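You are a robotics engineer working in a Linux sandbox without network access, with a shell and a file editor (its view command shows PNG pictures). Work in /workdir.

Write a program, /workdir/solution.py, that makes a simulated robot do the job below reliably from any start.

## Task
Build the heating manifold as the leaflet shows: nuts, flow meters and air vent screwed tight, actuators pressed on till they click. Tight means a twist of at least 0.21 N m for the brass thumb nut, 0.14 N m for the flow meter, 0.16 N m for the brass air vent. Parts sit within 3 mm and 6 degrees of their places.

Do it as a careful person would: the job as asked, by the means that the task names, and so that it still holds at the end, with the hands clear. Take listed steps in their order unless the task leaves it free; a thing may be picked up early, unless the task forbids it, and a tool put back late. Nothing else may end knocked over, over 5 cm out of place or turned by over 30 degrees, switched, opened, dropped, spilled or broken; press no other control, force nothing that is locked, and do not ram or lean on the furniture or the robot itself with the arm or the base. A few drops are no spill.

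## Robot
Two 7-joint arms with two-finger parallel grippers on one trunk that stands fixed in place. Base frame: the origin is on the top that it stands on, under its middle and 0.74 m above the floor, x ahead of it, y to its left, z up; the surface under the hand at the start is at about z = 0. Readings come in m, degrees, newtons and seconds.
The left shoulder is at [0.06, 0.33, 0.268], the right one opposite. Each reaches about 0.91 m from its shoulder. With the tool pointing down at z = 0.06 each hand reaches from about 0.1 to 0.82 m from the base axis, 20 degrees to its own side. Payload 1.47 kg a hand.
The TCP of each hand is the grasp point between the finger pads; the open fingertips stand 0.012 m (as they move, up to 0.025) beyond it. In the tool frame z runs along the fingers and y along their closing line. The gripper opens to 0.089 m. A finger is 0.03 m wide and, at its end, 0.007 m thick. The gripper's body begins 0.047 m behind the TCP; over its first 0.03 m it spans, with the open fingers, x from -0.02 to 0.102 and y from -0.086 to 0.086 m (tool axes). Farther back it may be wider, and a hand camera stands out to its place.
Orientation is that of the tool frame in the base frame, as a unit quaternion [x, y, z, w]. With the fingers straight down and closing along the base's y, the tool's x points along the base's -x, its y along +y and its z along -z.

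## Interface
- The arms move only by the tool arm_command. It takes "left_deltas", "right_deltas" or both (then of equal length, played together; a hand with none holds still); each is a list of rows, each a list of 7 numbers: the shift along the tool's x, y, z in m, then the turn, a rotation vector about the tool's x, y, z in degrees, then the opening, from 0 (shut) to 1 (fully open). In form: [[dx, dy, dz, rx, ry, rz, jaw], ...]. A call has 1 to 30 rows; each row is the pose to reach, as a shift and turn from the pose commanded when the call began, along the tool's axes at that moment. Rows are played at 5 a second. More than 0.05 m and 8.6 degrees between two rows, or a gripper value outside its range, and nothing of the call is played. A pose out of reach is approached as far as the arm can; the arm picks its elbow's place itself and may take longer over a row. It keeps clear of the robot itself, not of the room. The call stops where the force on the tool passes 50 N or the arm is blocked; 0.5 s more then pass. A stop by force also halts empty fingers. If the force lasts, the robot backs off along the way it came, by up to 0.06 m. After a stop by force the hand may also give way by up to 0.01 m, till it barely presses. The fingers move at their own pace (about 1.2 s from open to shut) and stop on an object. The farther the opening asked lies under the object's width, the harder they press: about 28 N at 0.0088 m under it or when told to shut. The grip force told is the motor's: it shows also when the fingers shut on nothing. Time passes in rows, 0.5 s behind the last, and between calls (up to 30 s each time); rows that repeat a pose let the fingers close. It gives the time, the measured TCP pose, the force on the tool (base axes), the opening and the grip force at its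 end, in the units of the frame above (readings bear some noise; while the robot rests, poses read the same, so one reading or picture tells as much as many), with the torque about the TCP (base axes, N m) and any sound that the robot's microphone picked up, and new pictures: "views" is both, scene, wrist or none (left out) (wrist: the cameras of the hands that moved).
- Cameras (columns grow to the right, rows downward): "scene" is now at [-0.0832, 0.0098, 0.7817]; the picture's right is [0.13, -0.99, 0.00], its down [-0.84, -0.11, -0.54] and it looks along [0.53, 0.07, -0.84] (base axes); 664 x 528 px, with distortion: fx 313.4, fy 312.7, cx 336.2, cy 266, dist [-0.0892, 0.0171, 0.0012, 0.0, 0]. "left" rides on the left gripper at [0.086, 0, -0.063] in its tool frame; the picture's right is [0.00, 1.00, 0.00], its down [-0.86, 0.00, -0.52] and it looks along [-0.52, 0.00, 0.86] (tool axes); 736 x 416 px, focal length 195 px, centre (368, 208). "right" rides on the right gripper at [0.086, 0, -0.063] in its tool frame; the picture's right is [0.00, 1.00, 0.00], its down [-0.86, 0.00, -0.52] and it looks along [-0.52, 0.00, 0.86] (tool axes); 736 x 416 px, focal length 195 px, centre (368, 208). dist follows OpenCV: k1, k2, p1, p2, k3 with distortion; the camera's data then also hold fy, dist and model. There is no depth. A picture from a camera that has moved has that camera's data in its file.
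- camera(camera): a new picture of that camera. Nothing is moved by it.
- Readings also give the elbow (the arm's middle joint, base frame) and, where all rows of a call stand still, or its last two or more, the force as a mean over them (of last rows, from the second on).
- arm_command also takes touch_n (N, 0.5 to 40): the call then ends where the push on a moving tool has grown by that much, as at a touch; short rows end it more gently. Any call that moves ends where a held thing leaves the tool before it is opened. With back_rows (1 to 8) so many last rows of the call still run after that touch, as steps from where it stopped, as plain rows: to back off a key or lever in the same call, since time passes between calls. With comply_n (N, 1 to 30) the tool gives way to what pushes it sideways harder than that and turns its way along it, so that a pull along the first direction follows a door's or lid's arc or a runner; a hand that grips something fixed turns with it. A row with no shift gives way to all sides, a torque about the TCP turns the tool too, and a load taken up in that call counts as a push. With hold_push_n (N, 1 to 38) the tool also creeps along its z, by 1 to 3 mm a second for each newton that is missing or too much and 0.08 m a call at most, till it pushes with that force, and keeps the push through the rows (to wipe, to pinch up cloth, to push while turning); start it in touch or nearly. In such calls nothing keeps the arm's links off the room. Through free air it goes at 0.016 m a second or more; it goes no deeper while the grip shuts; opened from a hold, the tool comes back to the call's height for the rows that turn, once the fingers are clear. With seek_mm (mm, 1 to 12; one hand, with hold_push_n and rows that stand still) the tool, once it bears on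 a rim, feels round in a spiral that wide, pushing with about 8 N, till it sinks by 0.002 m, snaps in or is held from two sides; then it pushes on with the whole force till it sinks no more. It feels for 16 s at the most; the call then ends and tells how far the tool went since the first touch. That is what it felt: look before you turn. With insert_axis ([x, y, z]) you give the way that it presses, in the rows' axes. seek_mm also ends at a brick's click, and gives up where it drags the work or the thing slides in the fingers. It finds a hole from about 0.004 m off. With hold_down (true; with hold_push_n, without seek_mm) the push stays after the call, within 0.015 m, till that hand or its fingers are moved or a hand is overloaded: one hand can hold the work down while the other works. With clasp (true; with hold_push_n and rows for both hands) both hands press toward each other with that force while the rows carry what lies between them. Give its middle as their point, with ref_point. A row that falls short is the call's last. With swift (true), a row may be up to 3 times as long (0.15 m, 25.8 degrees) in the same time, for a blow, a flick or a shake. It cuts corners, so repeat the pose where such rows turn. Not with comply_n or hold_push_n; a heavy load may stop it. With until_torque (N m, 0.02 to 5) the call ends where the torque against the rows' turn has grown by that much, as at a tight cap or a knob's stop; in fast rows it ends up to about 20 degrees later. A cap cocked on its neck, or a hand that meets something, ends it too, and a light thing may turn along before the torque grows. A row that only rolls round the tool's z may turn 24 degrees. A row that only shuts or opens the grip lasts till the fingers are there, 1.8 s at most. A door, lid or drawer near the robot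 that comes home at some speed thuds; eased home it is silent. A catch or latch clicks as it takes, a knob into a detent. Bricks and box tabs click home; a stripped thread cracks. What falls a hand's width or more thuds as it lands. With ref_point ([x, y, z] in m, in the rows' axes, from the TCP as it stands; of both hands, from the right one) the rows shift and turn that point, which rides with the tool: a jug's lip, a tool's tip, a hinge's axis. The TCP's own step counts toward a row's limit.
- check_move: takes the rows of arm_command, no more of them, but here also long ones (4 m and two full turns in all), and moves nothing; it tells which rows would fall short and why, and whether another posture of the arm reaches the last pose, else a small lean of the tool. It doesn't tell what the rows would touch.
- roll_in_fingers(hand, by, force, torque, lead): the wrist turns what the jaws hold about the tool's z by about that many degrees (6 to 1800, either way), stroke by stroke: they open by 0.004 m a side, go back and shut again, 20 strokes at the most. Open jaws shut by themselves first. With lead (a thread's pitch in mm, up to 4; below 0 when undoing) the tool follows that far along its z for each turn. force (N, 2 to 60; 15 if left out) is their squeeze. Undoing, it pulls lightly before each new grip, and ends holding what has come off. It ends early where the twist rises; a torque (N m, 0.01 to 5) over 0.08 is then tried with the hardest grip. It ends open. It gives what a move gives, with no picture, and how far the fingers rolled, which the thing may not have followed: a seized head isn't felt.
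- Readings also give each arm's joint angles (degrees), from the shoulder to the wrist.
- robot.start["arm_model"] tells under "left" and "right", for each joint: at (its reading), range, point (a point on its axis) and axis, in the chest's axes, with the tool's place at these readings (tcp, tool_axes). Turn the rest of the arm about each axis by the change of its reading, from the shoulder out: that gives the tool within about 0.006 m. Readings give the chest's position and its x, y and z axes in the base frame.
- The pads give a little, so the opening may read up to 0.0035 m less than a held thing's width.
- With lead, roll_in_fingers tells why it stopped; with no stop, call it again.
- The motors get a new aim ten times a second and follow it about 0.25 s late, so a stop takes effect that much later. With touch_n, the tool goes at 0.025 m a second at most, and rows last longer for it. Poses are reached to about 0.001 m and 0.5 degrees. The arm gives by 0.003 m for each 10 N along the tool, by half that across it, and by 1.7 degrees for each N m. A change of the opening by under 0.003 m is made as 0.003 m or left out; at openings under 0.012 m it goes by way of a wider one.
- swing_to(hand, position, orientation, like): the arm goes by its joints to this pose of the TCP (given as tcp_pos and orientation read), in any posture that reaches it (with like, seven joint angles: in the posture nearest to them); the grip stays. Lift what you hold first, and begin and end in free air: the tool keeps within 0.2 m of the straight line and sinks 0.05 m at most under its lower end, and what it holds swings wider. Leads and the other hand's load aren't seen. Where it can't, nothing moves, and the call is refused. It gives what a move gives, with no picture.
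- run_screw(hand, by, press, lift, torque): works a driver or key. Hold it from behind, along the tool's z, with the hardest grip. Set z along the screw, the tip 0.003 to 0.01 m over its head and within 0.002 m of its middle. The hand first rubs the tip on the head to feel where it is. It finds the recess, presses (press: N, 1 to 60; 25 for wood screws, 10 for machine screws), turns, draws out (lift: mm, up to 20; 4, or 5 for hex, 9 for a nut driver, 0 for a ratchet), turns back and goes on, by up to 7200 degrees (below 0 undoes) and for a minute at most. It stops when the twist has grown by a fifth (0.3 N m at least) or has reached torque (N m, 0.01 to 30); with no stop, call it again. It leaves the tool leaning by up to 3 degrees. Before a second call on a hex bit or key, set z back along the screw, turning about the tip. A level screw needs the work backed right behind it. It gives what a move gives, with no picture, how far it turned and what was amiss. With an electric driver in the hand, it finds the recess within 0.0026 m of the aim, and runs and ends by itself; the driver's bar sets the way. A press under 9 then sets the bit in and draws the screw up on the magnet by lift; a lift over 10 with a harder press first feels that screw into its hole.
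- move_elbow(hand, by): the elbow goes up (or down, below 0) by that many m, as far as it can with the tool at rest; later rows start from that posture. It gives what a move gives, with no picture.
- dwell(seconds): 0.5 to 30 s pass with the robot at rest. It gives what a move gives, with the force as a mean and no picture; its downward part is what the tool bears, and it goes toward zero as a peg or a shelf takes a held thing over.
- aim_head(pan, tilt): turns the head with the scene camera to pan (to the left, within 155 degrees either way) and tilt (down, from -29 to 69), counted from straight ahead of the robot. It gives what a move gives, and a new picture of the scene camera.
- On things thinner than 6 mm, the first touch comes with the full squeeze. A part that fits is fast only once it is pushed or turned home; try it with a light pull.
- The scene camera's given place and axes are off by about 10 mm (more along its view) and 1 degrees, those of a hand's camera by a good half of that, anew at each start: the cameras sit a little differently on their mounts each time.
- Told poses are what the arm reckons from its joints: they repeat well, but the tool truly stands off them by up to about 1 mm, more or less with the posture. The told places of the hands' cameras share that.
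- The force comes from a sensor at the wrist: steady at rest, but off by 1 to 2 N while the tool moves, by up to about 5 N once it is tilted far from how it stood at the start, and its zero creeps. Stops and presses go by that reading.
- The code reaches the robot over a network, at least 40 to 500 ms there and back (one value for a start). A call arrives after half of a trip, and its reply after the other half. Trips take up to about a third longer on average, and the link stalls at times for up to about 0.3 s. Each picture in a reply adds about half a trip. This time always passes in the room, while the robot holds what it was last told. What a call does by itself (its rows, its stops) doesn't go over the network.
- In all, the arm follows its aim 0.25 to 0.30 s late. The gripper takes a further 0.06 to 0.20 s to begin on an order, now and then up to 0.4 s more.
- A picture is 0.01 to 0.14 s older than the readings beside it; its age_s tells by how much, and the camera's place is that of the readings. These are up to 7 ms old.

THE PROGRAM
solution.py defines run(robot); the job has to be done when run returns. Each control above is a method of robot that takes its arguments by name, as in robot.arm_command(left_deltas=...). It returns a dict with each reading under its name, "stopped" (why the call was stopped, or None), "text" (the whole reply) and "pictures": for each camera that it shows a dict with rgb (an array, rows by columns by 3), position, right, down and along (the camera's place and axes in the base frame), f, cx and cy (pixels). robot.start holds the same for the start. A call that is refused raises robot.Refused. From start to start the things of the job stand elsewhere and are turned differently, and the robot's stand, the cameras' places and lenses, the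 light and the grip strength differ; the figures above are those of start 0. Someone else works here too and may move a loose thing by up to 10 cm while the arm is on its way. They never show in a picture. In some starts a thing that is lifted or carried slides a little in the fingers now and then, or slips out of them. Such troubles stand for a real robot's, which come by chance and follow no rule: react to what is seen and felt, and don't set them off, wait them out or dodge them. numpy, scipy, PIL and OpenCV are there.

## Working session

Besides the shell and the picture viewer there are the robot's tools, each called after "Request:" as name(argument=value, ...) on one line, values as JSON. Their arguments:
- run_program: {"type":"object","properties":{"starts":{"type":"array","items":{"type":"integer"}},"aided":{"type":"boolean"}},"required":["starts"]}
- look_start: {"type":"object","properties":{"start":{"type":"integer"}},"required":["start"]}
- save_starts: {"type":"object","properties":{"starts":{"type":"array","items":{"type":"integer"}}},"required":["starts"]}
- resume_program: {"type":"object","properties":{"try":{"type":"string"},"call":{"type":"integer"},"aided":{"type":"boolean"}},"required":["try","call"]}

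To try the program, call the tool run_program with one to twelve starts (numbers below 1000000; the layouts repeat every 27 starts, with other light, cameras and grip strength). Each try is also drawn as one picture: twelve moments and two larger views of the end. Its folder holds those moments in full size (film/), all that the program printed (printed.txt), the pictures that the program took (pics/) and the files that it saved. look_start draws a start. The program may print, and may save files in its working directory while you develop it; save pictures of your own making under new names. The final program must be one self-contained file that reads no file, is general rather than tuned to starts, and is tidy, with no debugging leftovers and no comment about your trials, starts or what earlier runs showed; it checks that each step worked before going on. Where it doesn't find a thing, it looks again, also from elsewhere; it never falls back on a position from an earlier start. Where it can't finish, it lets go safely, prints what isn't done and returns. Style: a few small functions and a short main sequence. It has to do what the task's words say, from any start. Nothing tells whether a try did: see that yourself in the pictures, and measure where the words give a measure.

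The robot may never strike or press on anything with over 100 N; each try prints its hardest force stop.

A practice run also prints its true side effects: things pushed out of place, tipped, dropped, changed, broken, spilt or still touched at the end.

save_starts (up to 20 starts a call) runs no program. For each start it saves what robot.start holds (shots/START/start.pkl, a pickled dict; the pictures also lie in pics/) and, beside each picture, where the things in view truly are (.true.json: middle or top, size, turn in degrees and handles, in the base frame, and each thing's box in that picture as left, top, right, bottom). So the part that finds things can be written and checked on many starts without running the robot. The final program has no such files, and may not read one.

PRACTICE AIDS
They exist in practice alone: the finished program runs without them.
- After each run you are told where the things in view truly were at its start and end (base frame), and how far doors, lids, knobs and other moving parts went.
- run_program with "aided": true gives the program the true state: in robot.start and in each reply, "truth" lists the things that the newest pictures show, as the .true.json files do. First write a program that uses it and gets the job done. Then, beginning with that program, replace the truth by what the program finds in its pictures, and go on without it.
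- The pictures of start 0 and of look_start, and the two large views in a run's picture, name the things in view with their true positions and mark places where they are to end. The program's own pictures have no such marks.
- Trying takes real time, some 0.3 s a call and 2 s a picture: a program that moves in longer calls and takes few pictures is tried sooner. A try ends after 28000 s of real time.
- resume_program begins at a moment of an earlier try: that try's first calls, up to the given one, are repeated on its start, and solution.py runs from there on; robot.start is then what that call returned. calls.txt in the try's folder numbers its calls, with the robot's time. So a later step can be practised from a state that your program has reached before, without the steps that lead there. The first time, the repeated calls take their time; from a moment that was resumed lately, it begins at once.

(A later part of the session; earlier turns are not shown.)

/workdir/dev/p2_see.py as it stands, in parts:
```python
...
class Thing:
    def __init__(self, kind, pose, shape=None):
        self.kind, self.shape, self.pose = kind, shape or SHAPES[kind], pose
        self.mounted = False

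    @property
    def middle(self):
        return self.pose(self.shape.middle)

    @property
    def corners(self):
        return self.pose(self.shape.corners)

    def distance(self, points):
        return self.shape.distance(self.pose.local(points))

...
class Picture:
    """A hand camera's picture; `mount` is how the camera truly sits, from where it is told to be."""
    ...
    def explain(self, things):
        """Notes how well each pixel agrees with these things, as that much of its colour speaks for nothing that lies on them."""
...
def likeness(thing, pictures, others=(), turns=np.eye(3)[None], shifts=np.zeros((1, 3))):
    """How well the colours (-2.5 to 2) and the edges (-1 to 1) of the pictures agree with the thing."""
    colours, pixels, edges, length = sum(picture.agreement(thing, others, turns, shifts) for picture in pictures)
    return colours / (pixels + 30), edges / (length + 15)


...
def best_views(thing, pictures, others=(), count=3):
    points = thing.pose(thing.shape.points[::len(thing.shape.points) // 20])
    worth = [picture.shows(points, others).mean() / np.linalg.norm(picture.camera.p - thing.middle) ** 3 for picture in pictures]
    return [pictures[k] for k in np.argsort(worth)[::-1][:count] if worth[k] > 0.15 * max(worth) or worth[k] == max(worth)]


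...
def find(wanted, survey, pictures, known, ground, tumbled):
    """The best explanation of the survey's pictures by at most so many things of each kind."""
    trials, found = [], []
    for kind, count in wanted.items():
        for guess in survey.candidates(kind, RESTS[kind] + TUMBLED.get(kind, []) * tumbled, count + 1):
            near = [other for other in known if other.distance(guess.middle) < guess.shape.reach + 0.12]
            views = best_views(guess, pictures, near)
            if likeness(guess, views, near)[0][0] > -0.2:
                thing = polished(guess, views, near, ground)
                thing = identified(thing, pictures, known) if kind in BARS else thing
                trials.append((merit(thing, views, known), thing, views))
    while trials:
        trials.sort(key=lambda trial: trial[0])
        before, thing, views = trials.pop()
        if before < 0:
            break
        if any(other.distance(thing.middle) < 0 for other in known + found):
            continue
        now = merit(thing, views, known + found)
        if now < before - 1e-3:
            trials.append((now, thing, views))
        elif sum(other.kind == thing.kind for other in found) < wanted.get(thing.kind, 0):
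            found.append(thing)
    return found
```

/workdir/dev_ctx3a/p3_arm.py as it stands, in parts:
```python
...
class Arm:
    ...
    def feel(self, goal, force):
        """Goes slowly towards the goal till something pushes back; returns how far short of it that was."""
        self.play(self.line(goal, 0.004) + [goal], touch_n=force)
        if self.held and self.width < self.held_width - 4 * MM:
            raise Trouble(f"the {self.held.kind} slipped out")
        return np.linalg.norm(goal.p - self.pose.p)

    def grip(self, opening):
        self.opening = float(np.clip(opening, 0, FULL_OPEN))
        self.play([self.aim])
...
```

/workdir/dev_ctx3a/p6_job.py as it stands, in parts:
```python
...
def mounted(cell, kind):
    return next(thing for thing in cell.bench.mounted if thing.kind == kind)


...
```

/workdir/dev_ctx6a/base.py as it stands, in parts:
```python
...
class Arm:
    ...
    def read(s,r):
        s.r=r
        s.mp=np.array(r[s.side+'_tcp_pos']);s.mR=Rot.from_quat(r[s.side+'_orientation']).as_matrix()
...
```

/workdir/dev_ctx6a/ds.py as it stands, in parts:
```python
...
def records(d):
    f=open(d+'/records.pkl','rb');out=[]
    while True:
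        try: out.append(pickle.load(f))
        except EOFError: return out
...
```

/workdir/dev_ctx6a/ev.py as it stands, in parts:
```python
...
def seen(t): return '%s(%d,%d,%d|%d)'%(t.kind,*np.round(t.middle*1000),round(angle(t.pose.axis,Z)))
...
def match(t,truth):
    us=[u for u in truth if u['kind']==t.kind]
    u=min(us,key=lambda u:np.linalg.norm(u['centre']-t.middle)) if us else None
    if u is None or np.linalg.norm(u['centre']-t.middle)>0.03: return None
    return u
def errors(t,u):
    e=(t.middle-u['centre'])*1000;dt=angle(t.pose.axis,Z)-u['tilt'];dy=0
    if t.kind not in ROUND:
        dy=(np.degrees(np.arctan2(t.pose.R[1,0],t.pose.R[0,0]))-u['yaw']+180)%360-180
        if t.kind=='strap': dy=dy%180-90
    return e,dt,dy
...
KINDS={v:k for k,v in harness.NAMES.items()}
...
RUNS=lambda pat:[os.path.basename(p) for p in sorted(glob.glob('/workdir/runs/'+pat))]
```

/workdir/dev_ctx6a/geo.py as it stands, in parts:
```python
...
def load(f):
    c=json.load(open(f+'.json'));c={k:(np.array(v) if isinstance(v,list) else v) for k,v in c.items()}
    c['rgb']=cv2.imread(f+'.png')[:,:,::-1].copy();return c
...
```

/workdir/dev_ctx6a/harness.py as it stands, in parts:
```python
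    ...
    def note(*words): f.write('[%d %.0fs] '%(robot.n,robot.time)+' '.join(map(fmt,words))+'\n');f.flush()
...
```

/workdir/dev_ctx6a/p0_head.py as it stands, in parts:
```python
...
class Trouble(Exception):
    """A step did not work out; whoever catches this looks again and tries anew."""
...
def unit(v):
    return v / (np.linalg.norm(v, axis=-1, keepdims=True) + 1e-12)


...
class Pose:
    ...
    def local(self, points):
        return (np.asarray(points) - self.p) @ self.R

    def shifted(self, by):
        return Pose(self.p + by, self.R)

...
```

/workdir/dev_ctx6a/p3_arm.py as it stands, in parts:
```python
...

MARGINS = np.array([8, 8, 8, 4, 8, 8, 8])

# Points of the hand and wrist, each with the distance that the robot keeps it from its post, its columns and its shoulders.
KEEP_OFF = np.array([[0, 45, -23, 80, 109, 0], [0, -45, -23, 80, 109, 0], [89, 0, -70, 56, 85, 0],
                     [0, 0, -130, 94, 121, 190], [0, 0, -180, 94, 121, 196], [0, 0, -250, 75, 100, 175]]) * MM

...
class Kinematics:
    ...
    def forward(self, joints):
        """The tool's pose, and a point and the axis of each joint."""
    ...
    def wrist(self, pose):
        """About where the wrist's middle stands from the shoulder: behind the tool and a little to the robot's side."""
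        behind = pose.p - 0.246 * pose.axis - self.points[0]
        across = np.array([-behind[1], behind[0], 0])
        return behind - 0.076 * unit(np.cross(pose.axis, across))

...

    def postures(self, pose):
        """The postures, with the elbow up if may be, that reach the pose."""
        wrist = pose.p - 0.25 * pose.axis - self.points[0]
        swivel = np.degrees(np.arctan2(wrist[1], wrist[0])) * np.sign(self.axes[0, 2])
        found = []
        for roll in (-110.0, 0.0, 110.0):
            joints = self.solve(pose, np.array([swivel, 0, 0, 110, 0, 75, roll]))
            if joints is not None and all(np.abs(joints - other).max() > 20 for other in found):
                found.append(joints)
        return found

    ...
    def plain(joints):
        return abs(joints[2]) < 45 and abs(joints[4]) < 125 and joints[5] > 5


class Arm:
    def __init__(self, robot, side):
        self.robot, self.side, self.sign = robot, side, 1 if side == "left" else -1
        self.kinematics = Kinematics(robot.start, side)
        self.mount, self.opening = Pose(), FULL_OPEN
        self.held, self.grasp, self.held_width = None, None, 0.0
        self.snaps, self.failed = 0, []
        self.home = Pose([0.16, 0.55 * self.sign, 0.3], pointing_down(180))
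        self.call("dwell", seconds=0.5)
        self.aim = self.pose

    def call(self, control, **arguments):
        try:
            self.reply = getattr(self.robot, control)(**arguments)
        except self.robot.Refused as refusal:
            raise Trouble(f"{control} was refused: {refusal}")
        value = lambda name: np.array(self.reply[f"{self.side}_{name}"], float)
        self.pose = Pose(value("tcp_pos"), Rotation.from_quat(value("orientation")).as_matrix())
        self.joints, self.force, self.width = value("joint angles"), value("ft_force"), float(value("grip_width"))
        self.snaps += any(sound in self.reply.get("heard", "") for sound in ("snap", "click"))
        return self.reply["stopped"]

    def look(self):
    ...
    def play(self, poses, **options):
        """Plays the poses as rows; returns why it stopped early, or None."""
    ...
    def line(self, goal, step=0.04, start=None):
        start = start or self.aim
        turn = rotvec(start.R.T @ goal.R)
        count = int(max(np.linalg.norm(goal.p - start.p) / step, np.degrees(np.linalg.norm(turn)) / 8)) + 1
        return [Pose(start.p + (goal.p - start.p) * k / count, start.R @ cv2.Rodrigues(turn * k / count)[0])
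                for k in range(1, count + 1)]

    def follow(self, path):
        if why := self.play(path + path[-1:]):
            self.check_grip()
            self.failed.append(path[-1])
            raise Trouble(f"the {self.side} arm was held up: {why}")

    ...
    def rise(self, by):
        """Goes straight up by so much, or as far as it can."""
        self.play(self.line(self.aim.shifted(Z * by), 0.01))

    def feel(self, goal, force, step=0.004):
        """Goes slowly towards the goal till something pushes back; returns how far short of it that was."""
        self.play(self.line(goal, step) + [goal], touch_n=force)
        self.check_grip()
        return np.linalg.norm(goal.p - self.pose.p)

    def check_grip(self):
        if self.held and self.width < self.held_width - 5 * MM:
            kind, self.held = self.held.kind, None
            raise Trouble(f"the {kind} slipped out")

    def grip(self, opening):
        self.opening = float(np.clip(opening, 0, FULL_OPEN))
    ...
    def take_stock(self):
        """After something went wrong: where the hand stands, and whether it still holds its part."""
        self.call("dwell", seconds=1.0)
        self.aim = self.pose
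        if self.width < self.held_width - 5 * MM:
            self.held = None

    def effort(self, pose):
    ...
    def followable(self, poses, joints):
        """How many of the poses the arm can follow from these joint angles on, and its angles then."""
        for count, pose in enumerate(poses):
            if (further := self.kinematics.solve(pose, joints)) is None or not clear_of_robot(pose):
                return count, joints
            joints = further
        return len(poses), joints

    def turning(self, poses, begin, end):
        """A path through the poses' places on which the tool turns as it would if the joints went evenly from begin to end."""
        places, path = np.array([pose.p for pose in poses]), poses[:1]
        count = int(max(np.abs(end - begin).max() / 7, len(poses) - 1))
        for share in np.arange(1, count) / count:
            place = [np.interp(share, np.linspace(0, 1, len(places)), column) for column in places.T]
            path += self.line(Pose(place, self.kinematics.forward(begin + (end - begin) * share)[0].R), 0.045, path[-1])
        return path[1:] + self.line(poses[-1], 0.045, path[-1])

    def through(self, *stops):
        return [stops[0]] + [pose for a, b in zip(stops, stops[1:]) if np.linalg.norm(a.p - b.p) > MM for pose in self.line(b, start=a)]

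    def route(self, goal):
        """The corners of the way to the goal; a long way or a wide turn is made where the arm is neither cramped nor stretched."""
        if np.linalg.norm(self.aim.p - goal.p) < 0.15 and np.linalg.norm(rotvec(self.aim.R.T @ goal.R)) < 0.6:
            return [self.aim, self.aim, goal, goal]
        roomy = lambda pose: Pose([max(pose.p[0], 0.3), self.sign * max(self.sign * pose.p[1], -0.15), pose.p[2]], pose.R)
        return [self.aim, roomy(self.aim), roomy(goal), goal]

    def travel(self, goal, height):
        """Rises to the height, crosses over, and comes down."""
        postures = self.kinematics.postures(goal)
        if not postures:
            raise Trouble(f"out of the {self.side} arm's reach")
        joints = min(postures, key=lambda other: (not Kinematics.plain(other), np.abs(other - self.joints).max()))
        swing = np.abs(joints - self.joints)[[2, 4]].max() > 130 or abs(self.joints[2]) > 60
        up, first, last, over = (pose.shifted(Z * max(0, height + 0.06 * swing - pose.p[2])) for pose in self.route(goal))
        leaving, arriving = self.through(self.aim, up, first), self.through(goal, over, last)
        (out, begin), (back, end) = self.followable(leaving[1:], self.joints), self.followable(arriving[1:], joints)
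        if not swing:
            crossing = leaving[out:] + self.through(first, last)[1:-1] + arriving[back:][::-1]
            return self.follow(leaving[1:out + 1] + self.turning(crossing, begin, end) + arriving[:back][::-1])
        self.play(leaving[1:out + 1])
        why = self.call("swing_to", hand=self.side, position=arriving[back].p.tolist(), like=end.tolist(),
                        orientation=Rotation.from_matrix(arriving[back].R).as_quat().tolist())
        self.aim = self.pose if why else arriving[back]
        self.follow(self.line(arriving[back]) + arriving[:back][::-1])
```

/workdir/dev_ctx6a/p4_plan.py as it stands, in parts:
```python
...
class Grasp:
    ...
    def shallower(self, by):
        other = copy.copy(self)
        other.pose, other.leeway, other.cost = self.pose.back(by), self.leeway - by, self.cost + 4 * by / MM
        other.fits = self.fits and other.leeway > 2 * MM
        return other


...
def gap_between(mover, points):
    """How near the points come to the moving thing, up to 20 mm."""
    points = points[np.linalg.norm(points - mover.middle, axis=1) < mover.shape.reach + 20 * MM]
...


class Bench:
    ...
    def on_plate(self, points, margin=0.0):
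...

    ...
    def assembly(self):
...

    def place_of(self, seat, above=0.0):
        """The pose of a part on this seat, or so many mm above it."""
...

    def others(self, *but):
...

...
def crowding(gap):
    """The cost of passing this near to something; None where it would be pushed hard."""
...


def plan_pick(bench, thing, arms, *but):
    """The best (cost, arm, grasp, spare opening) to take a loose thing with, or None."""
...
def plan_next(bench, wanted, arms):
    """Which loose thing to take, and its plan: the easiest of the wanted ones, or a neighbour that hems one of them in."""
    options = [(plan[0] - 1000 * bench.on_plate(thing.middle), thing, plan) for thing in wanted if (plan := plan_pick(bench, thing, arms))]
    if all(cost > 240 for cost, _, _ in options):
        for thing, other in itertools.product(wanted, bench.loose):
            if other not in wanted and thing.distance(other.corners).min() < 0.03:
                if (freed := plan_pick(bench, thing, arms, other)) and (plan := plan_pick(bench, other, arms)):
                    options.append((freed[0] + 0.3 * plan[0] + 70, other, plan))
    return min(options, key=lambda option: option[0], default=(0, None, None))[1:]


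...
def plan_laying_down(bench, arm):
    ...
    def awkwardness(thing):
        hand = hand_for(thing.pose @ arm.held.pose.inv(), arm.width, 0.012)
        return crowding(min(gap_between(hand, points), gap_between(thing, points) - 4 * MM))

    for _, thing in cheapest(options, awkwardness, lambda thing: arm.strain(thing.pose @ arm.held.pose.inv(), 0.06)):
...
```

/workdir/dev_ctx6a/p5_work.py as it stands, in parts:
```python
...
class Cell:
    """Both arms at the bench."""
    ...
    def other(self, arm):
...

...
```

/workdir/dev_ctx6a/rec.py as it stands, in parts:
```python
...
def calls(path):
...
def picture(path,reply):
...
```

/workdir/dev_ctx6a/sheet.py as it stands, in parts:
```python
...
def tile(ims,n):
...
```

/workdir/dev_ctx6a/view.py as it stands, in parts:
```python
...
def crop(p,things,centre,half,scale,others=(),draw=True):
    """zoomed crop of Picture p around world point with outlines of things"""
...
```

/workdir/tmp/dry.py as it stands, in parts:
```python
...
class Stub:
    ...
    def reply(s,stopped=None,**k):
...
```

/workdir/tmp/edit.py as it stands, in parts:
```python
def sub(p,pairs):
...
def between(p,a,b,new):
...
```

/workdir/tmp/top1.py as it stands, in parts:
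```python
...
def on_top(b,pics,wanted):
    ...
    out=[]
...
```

```bash
cd /workdir && cat > tmp/top2.py <<'E'
__name__='x';exec(open('/workdir/tmp/top1.py').read())
ims=[]
for run in RUNS('023_*'):
    for r,c,t,pics,truth in records(run,('confirm',)):
        if t.kind=='strap':
            b=c.bench;raw=np.ravel(likeness(t,pics,b.assembly[:1]))
            for x in b.assembly: x.mounted=True
            for p in pics: p.explain(b.assembly)
            print(run,r['n'],raw.round(2),np.ravel(likeness(t,pics,b.others())).round(2))
            if len(ims)<6: ims.append(view.crop(pics[1],[t],t.middle,110,2,draw=False))
            break
cv2.imwrite('/workdir/tmp/a.png',view.tile(ims,3))
E
export OMP_NUM_THREADS=1 OPENBLAS_NUM_THREADS=1; python3 tmp/top2.py; grep -A14 -m1 "slipped\|left the tool" runs/023_start153/notes.txt | cut -c1-140
```

```text
023_start135 144 [1.99 0.47] [0.1  0.47]
023_start136 116 [1.99 0.25] [0.05 0.25]
023_start138 197 [1.99 0.56] [0.1  0.56]
023_start140 126 [1.99 0.39] [0.06 0.39]
023_start141 114 [1.99 0.38] [0.08 0.38]
023_start147 111 [1.98 0.26] [0.06 0.26]
023_start148 112 [1.99 0.55] [0.08 0.55]
023_start150 124 [1.99 0.52] [0.11 0.52]
023_start153 143 [1.99 0.23] [0.08 0.23]
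023_start156 129 [1.99 0.54] [0.11 0.54]
023_start158 110 [1.99 0.57] [0.1  0.57]
[171 388s] TROUBLE the strap slipped out
[179 397s] === step 3
[184 411s] gone strap(331,209,21|94) [1.65,-0.01]
[184 411s] TROUBLE no strap was found that can be taken
[219 492s] found actuator(354,-191,31|0) actuator(364,-127,29|90){-1.2,-0.9,1.2|0} actuator(520,-245,30|90) red thermometer(482,-342,15|0){-
[219 492s] === step 3
[219 492s] TROUBLE no strap was found that can be taken
[257 591s] found actuator(354,-192,32|0) actuator(520,-245,30|90) actuator(365,-127,29|90){-1.5,-1.0,0.9|0} red thermometer(483,-342,15|0){-
[257 591s] === step 3
[257 591s] TROUBLE no strap was found that can be taken
[293 689s] found actuator(365,-127,29|90){-1.5,-0.5,1.2|0} actuator(520,-245,30|90) actuator(354,-193,32|1) blue thermometer(334,-338,13|1){
[293 689s] === step 3
[293 689s] TROUBLE no strap was found that can be taken
[328 786s] found actuator(354,-192,32|0) actuator(364,-127,29|90){-1.4,-0.8,1.0|0} actuator(520,-245,30|90) vent(380,-265,24|90){-1.4,0.2,1.
[328 786s] === step 3
```

View /workdir/tmp/a.png

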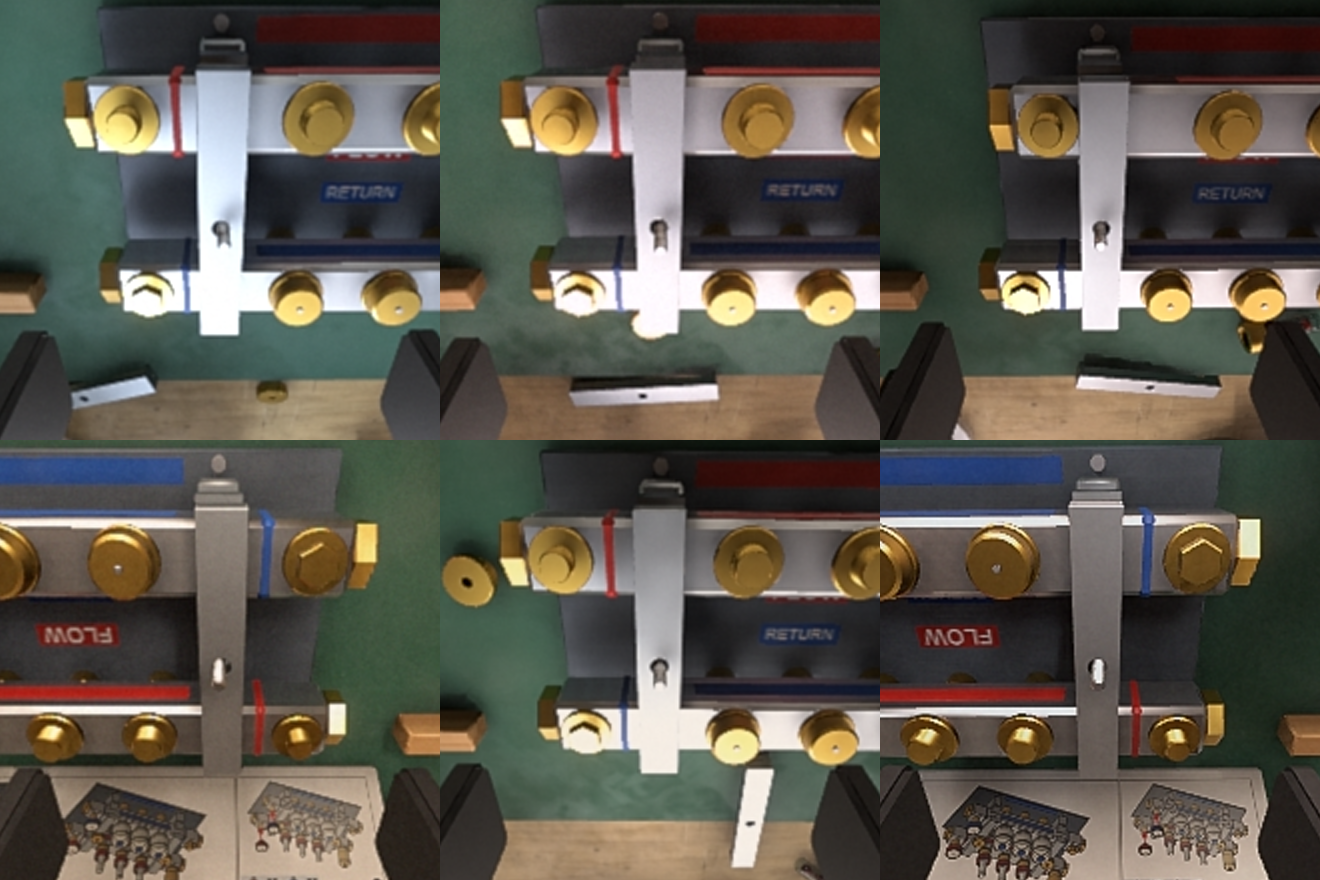

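```bash
cd /workdir && ls runs/023_start153/state* runs/023_start152/state* | tr '\n' ' '; cat > tmp/top3.py <<'E'
__name__='x';exec(open('/workdir/tmp/top1.py').read())
def get(run,state,a,b):
    path='/workdir/runs/'+run;c=Cell.__new__(Cell);c.arms=[types.SimpleNamespace(side=s) for s in('left','right')]
    harness.load(globals(),c,pickle.load(open(path+'/state_%d.pkl'%state,'rb')));k=-1;pics=[];w={};truth=[]
    for n,kw,r in rec.calls(path):
        k+='refused' not in r
        for s in('left','right'): w[s]=r.get(s+'_grip_width',w.get(s))
        if n=='camera' and a<=k<=b:
            d=rec.picture(path,r);pics.append(Picture(d,w[d['side']],c.arms[d['side']=='right'].mount));truth+=[dict(t,kind=KINDS.get(t['name'],t['name'])) for t in r.get('truth',[])]
    return c,pics,truth
if True:
  ims=[]
  for run,state,a,b,kind in(('023_start153',219,172,179,'strap'),('023_start153',219,185,219,'strap'),('023_start152',152,76,90,'red bar'),('023_start152',152,115,152,'red bar')):
    c,pics,truth=get(run,state,a,b);b=c.bench;t0=time.process_time()
    f=on_top(b,pics,{kind:1});u=[u for u in truth if u['kind']==kind and u['centre'][2]>.062][-1]
    print(len(pics),[(seen(x),errors(x,match(x,truth)) if match(x,truth) else None,np.ravel(likeness(x,pics,b.others())).round(2)) for x in f],u['centre'],u['tilt'],u['yaw'],time.process_time()-t0)
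    for p in best_views(Thing('nut',Pose(u['centre'])),pics,count=2): ims.append(view.crop(p,f,u['centre'],110,1.6))
  cv2.imwrite('/workdir/tmp/a.png',view.tile(ims,4))
E
export OMP_NUM_THREADS=1 OPENBLAS_NUM_THREADS=1; python3 tmp/top3.py
```

```text
runs/023_start152/state_100.pkl runs/023_start152/state_106.pkl runs/023_start152/state_110.pkl runs/023_start152/state_152.pkl runs/023_start152/state_190.pkl runs/023_start152/state_225.pkl runs/023_start152/state_262.pkl runs/023_start152/state_298.pkl runs/023_start152/state_333.pkl runs/023_start152/state_51.pkl runs/023_start152/state_61.pkl runs/023_start152/state_78.pkl runs/023_start152/state_90.pkl runs/023_start153/state_102.pkl runs/023_start153/state_112.pkl runs/023_start153/state_118.pkl runs/023_start153/state_122.pkl runs/023_start153/state_133.pkl runs/023_start153/state_139.pkl runs/023_start153/state_143.pkl runs/023_start153/state_166.pkl runs/023_start153/state_179.pkl runs/023_start153/state_219.pkl runs/023_start153/state_257.pkl runs/023_start153/state_293.pkl runs/023_start153/state_328.pkl runs/023_start153/state_50.pkl runs/023_start153/state_60.pkl runs/023_start153/state_66.pkl runs/023_start153/state_70.pkl runs/023_start153/state_80.pkl 2 [] [0.359, 0.187, 0.08] 0 93.0 3.244661213
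13 [] [0.359, 0.187, 0.08] 0 93.0 5.921013774
4 [('red bar(449,4,66|10)', (array([-1.62150788,  1.3086751 , -1.69498732]), np.float64(-3.785723870651138), np.float64(0.6776750759151184)), array([1.22, 0.4 ]))] [0.451, 0.003, 0.068] 14 -90.0 15.001543016
14 [] [0.451, 0.003, 0.068] 14 -90.0 14.620111382000001
```

View /workdir/tmp/a.png

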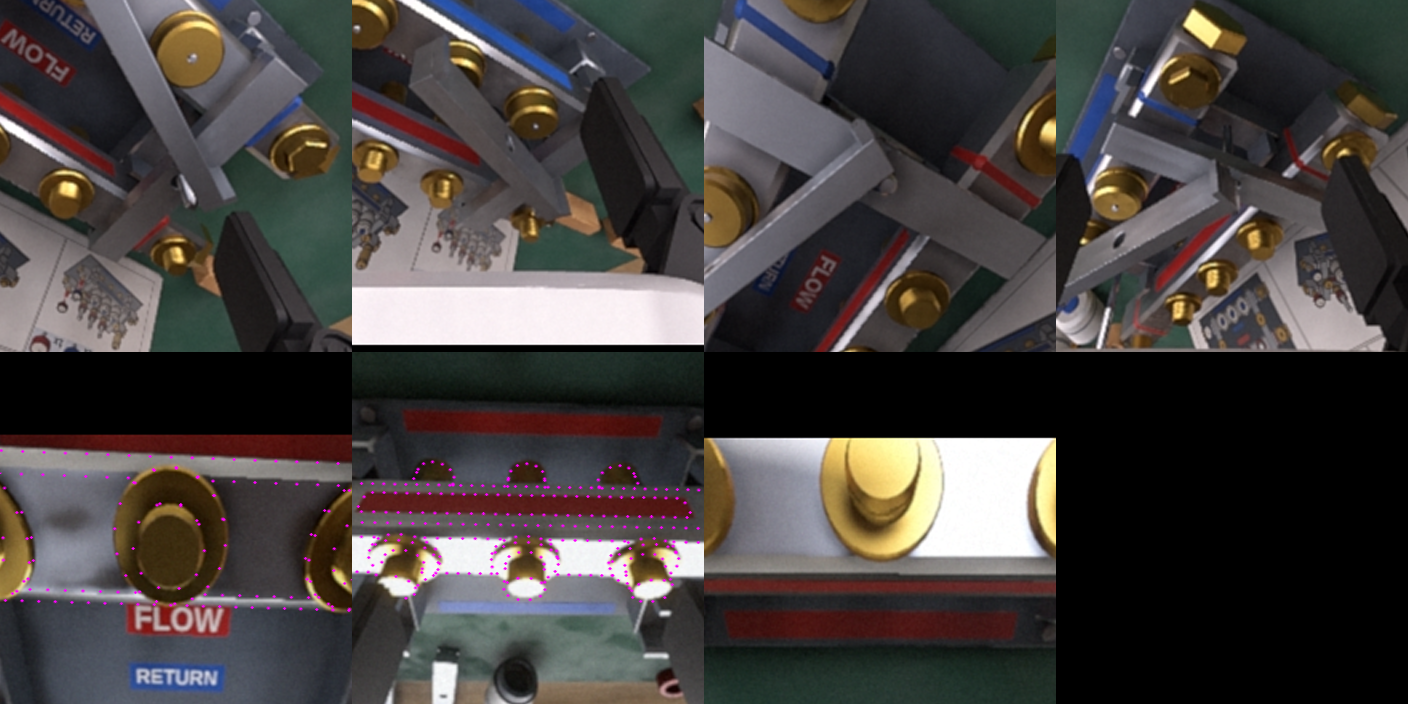

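```bash
cd /workdir && python3 - <<'E'
exec(open('tmp/edit.py').read())
sub('dev/p2_see.py',[('''.mean() / np.linalg.norm(picture.camera.p - thing.middle) ** 3 for picture in pictures]''',
 '''.mean() / max(np.linalg.norm(picture.camera.p - thing.middle), 1.3 * thing.shape.reach) ** 3
             for picture in pictures]'''),
('''        if any(other.distance(thing.middle) < 0 for other in known + found):
            continue
''','''        if np.mean(np.min([other.distance(thing.corners) for other in known + found], 0) < -MM) > 0.15:
            continue
''')])

P='dev/p3_arm.py'
sub(P,[('MARGINS = np.array([8, 8, 8, 4, 8, 8, 8])','MARGINS = np.array([8, 8, 8, 5.5, 8, 8, 8])'),
('''KEEP_OFF = np.array([[0, 45, -23, 80, 109, 0], [0, -45, -23, 80, 109, 0], [89, 0, -70, 56, 85, 0],
                     [0, 0, -130,''','''KEEP_OFF = np.array([[0, 27, 15, 73, 99, 0], [0, -27, 15, 73, 99, 0], [0, 45, -23, 80, 109, 0], [0, -45, -23, 80, 109, 0],
                     [89, 0, -70, 56, 85, 0], [0, 0, -130,'''),
('''    def postures(self, pose):''','''    def eased(self, pose):
        """The pose, shifted level till the arm is neither cramped nor stretched."""
        x, y, z = self.wrist(pose)
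        level = np.clip(np.hypot(x, y), *np.sqrt(np.maximum(np.array([0.19, 0.6]) ** 2 - z * z, 0)))
        return pose.shifted(unit(np.array([x, y, 0])) * (level - np.hypot(x, y)))

    def postures(self, pose):'''),
('''        return self.reply["stopped"]
''','''        if self.held and self.width < self.held_width - 4 * MM:
            kind, self.aim, self.held_width = self.held.kind, self.pose, self.width
            self.held = self.held if self.width > self.opening + 2.5 * MM else None
            raise Trouble(f"the {kind} slipped")
        return self.reply["stopped"]
'''),
('''        if why := self.play(path + path[-1:]):
            self.check_grip()
''','''        if why := self.play(path + path[-1:]):
'''),
('''touch_n=force)
        self.check_grip()
''','''touch_n=force)
'''),
('''    def check_grip(self):
        if self.held and self.width < self.held_width - 5 * MM:
            kind, self.held = self.held.kind, None
            raise Trouble(f"the {kind} slipped out")

''',''),
('''        self.held, self.grasp, self.held_width = None, None, 0.0
''','''        self.held, self.grasp, self.held_width, self.hanging = None, None, 0.0, Z
'''),
('''        """After something went wrong: where the hand stands, and whether it still holds its part."""
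        self.call("dwell", seconds=1.0)
        self.aim = self.pose
        if self.width < self.held_width - 5 * MM:
            self.held = None
''','''        """Finds out where the hand stands, and whether it still holds its part."""
        self.call("dwell", seconds=0.5)
        self.aim = self.pose
'''),
('''        self.call("dwell", seconds=0.5)
        self.aim = self.pose

    def call(''','''        self.take_stock()

    def call('''),
('''            path += self.line(Pose(place, self.kinematics.forward(begin + (end - begin) * share)[0].R), 0.045, path[-1])
''','''            R = self.kinematics.forward(begin + (end - begin) * share)[0].R
            path += self.line(self.kinematics.eased(Pose(place, R)), 0.045, path[-1])
'''),
])
between(P,'    def travel(self',None,'''    def legs(self, goal, height):
        """The way to the goal in three legs (up and out, across, down), and the joint angles at the end of the second."""
        postures = self.kinematics.postures(goal)
        if not postures:
            self.failed.append(goal)
            raise Trouble(f"out of the {self.side} arm's reach")
        joints = min(postures, key=lambda other: (not Kinematics.plain(other), np.abs(other - self.joints).max()))
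        up, first, last, over = (pose.shifted(Z * max(0, height - pose.p[2])) for pose in self.route(goal))
        leaving, arriving = self.through(self.aim, up, first), self.through(goal, over, last)
        (out, begin), (back, end) = self.followable(leaving[1:], self.joints), self.followable(arriving[1:], joints)
        crossing = leaving[out:] + self.through(first, last)[1:-1] + arriving[back:][::-1]
        return leaving[1:out + 1], self.turning(crossing, begin, end), arriving[:back][::-1], end

    def travel(self, goal, height):
        """Rises to the height, crosses over, and comes down. If the arm gets stuck on the way, it swings over by its joints."""
        if abs(self.joints[2]) > 50 and abs(self.joints[1]) > 15:
            self.call("move_elbow", hand=self.side, by=0.2)
        out, across, down, _ = self.legs(goal, height)
        if len(across) < 8:
            return self.follow(out + across + down)
        if self.play(out + across + across[-1:]):
            note("STUCK", self.side, self.pose.p / MM, self.joints, "for", goal.p / MM)
            self.rise(0.06)
            _, across, down, end = self.legs(goal, max(height, 0.15) + 0.06)
            self.call("swing_to", hand=self.side, position=across[-1].p.tolist(), like=end.tolist(),
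                      orientation=Rotation.from_matrix(across[-1].R).as_quat().tolist())
            self.aim = self.pose
            down = self.line(across[-1]) + down
        if down:
            self.follow(down)
''')

P='dev/p4_plan.py'
sub(P,[('other.fits = self.fits and other.leeway > 2 * MM','other.fits = self.fits and (other.leeway > 2 * MM or by < 0.5 * MM)'),
('''    @property
    def assembly(self):''','''    def floors(self, grid):
        ground = self.ground(grid)
        return [(z, ground == z) for z in np.unique(ground)]

    def in_the_way(self, thing):
        """Whether a loose thing lies on the plate, or where the ends of the bars stand out over it."""
        x, y, _ = np.abs(self.base.pose.local(thing.corners)).T
        return self.on_plate(thing.middle) or ((x < 0.072) & (y < 0.166)).any()

    def mount(self, seat, above):
        self.mounted[seat] = Thing(seat.kind, self.place_of(seat, above))
        self.mounted[seat].mounted = True

    @property
    def assembly(self):'''),
('''    """Which loose thing to take, and its plan: the easiest of the wanted ones, or a neighbour that hems one of them in."""
    options = [(plan[0] - 1000 * bench.on_plate(thing.middle), thing, plan) for thing in wanted if (plan := plan_pick(bench, thing, arms))]
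''','''    """Which loose thing to take, and its plan: the easiest of the wanted ones, or a neighbour that hems one of them in."""
    options = [(plan[0], thing, plan) for thing in wanted if (plan := plan_pick(bench, thing, arms))]
'''),
('''        return crowding(min(gap_between(hand, points), gap_between(thing, points) - 4 * MM))
''','''        return None if bench.in_the_way(thing) else crowding(min(gap_between(hand, points), gap_between(thing, points) - 4 * MM))
'''),
])
E
grep -n "mounted" dev/p[4-6]*.py | cut -c1-170
```

```text
dev/p4_plan.py:7:# how far that place may lie off the middle of the pads. A part is mounted from the first of its holds.
dev/p4_plan.py:22:    """The tool's pose in a part's frame. `fits` says that the part can be mounted from it, `cost` how awkward it is."""
dev/p4_plan.py:37:    """The ways to hold a part, or only those that it can be mounted from; `up` is given in the part's frame."""
dev/p4_plan.py:85:    """What is known of the bench: the fixed things, the base, and the parts, loose or mounted (by their seats)."""
dev/p4_plan.py:88:        self.origin, self.base, self.loose, self.mounted = base, Thing("base", base), [], {}
dev/p4_plan.py:110:        self.mounted[seat] = Thing(seat.kind, self.place_of(seat, above))
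dev/p4_plan.py:111:        self.mounted[seat].mounted = True
dev/p4_plan.py:115:        return [self.base, *self.mounted.values()]
dev/p4_plan.py:251:    """The grasps, best first, from which a part can be mounted and that leave room for the hand that gives it."""
dev/p5_work.py:190:        """Passes the part to the other hand, so that it is held in a way from which it can be mounted."""
dev/p5_work.py:215:        """Gets a part of these kinds into a hand, ready to be mounted; returns that arm."""
dev/p6_job.py:48:    cell.bench.mounted[seat] = Thing(seat.kind, cell.bench.place_of(seat, JOINTS[seat.kind].rest))
dev/p6_job.py:56:    bench, part = cell.bench, cell.bench.mounted[seat]
dev/p6_job.py:58:    del bench.mounted[seat]
dev/p6_job.py:72:    bench.mounted[seat] = fits[height] if seat.kind in BARS else part.at(bench.place_of(seat, height))
dev/p6_job.py:77:    """Brings the hand over a mounted part, turned so that it has room; returns the tool's pose at the part."""
dev/p6_job.py:85:    part, joint = cell.bench.mounted[seat], JOINTS[seat.kind]
dev/p6_job.py:106:    part, clicked = cell.bench.mounted[seat], lambda: any(each.snaps for each in cell.arms)
dev/p6_job.py:129:        cell.bench.mounted[seat].pose = cell.bench.place_of(seat)
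dev/p6_job.py:138:        known = {thing.kind for thing in cell.bench.loose} | {seat.kind for seat in seats if seat in cell.bench.mounted}
dev/p6_job.py:142:    seat = next((seat for seat in seats if seat in cell.bench.mounted), None) or place(cell, seats)
```

```bash
cd /workdir; ls; ls dev tmp | head -100; wc -l dev/p*.py
```

```text
dev
dev_ctx3a
dev_ctx4a
dev_ctx5a
dev_ctx5b
dev_ctx6a
pics
runs
shots
solution.py
start0
tmp
dev:
__pycache__
ba.py
base.py
build.py
data.py
ds.py
ev.py
geo.py
harness.py
p0_head.py
p1_shapes.py
p2_see.py
p3_arm.py
p4_plan.py
p5_work.py
p6_job.py
rec.py
sheet.py
up.py
view.py

tmp:
a.png
bench.py
cal.pkl
cal1.py
cal2.py
cal3.py
cal4.py
cal5.py
cal_0.pkl
cal_1.pkl
cal_10.pkl
cal_11.pkl
cal_12.pkl
cal_13.pkl
cal_14.pkl
cal_15.pkl
cal_16.pkl
cal_17.pkl
cal_18.pkl
cal_19.pkl
cal_2.pkl
cal_20.pkl
cal_21.pkl
cal_22.pkl
cal_23.pkl
cal_24.pkl
cal_25.pkl
cal_26.pkl
cal_3.pkl
cal_4.pkl
cal_5.pkl
cal_6.pkl
cal_7.pkl
cal_8.pkl
cal_9.pkl
cl.py
close.pkl
close.py
close2.pkl
col.py
cover.py
dry.py
edit.py
ev1.py
ex1.py
ex2.py
f_009_start3.txt
f_009_start6.txt
find1.py
find2.py
found_0.pkl
found_009_start15.pkl
found_009_start3.pkl
found_009_start5.pkl
found_009_start6.pkl
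found_1.pkl
found_10.pkl
found_11.pkl
found_12.pkl
found_13.pkl
found_14.pkl
found_15.pkl
found_16.pkl
found_17.pkl
found_18.pkl
found_19.pkl
found_2.pkl
found_20.pkl
found_21.pkl
found_22.pkl
found_23.pkl
found_24.pkl
found_25.pkl
found_26.pkl
found_3.pkl
found_4.pkl
found_5.pkl
   86 dev/p0_head.py
  281 dev/p1_shapes.py
  416 dev/p2_see.py
  234 dev/p3_arm.py
  326 dev/p4_plan.py
  254 dev/p5_work.py
  174 dev/p6_job.py
 1771 total
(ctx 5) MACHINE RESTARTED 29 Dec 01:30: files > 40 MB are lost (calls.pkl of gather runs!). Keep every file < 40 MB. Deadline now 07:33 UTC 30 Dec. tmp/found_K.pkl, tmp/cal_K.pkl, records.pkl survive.
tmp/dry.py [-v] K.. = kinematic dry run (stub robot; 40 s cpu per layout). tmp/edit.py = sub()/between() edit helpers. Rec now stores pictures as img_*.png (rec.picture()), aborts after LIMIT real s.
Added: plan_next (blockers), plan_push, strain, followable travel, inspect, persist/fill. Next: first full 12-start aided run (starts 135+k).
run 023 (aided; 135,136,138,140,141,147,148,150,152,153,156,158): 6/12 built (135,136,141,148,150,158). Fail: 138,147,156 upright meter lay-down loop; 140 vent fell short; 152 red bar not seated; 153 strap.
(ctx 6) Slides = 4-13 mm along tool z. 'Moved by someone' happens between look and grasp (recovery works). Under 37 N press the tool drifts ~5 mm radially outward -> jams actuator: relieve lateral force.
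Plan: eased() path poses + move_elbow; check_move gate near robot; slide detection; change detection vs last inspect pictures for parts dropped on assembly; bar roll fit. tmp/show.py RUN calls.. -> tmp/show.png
```

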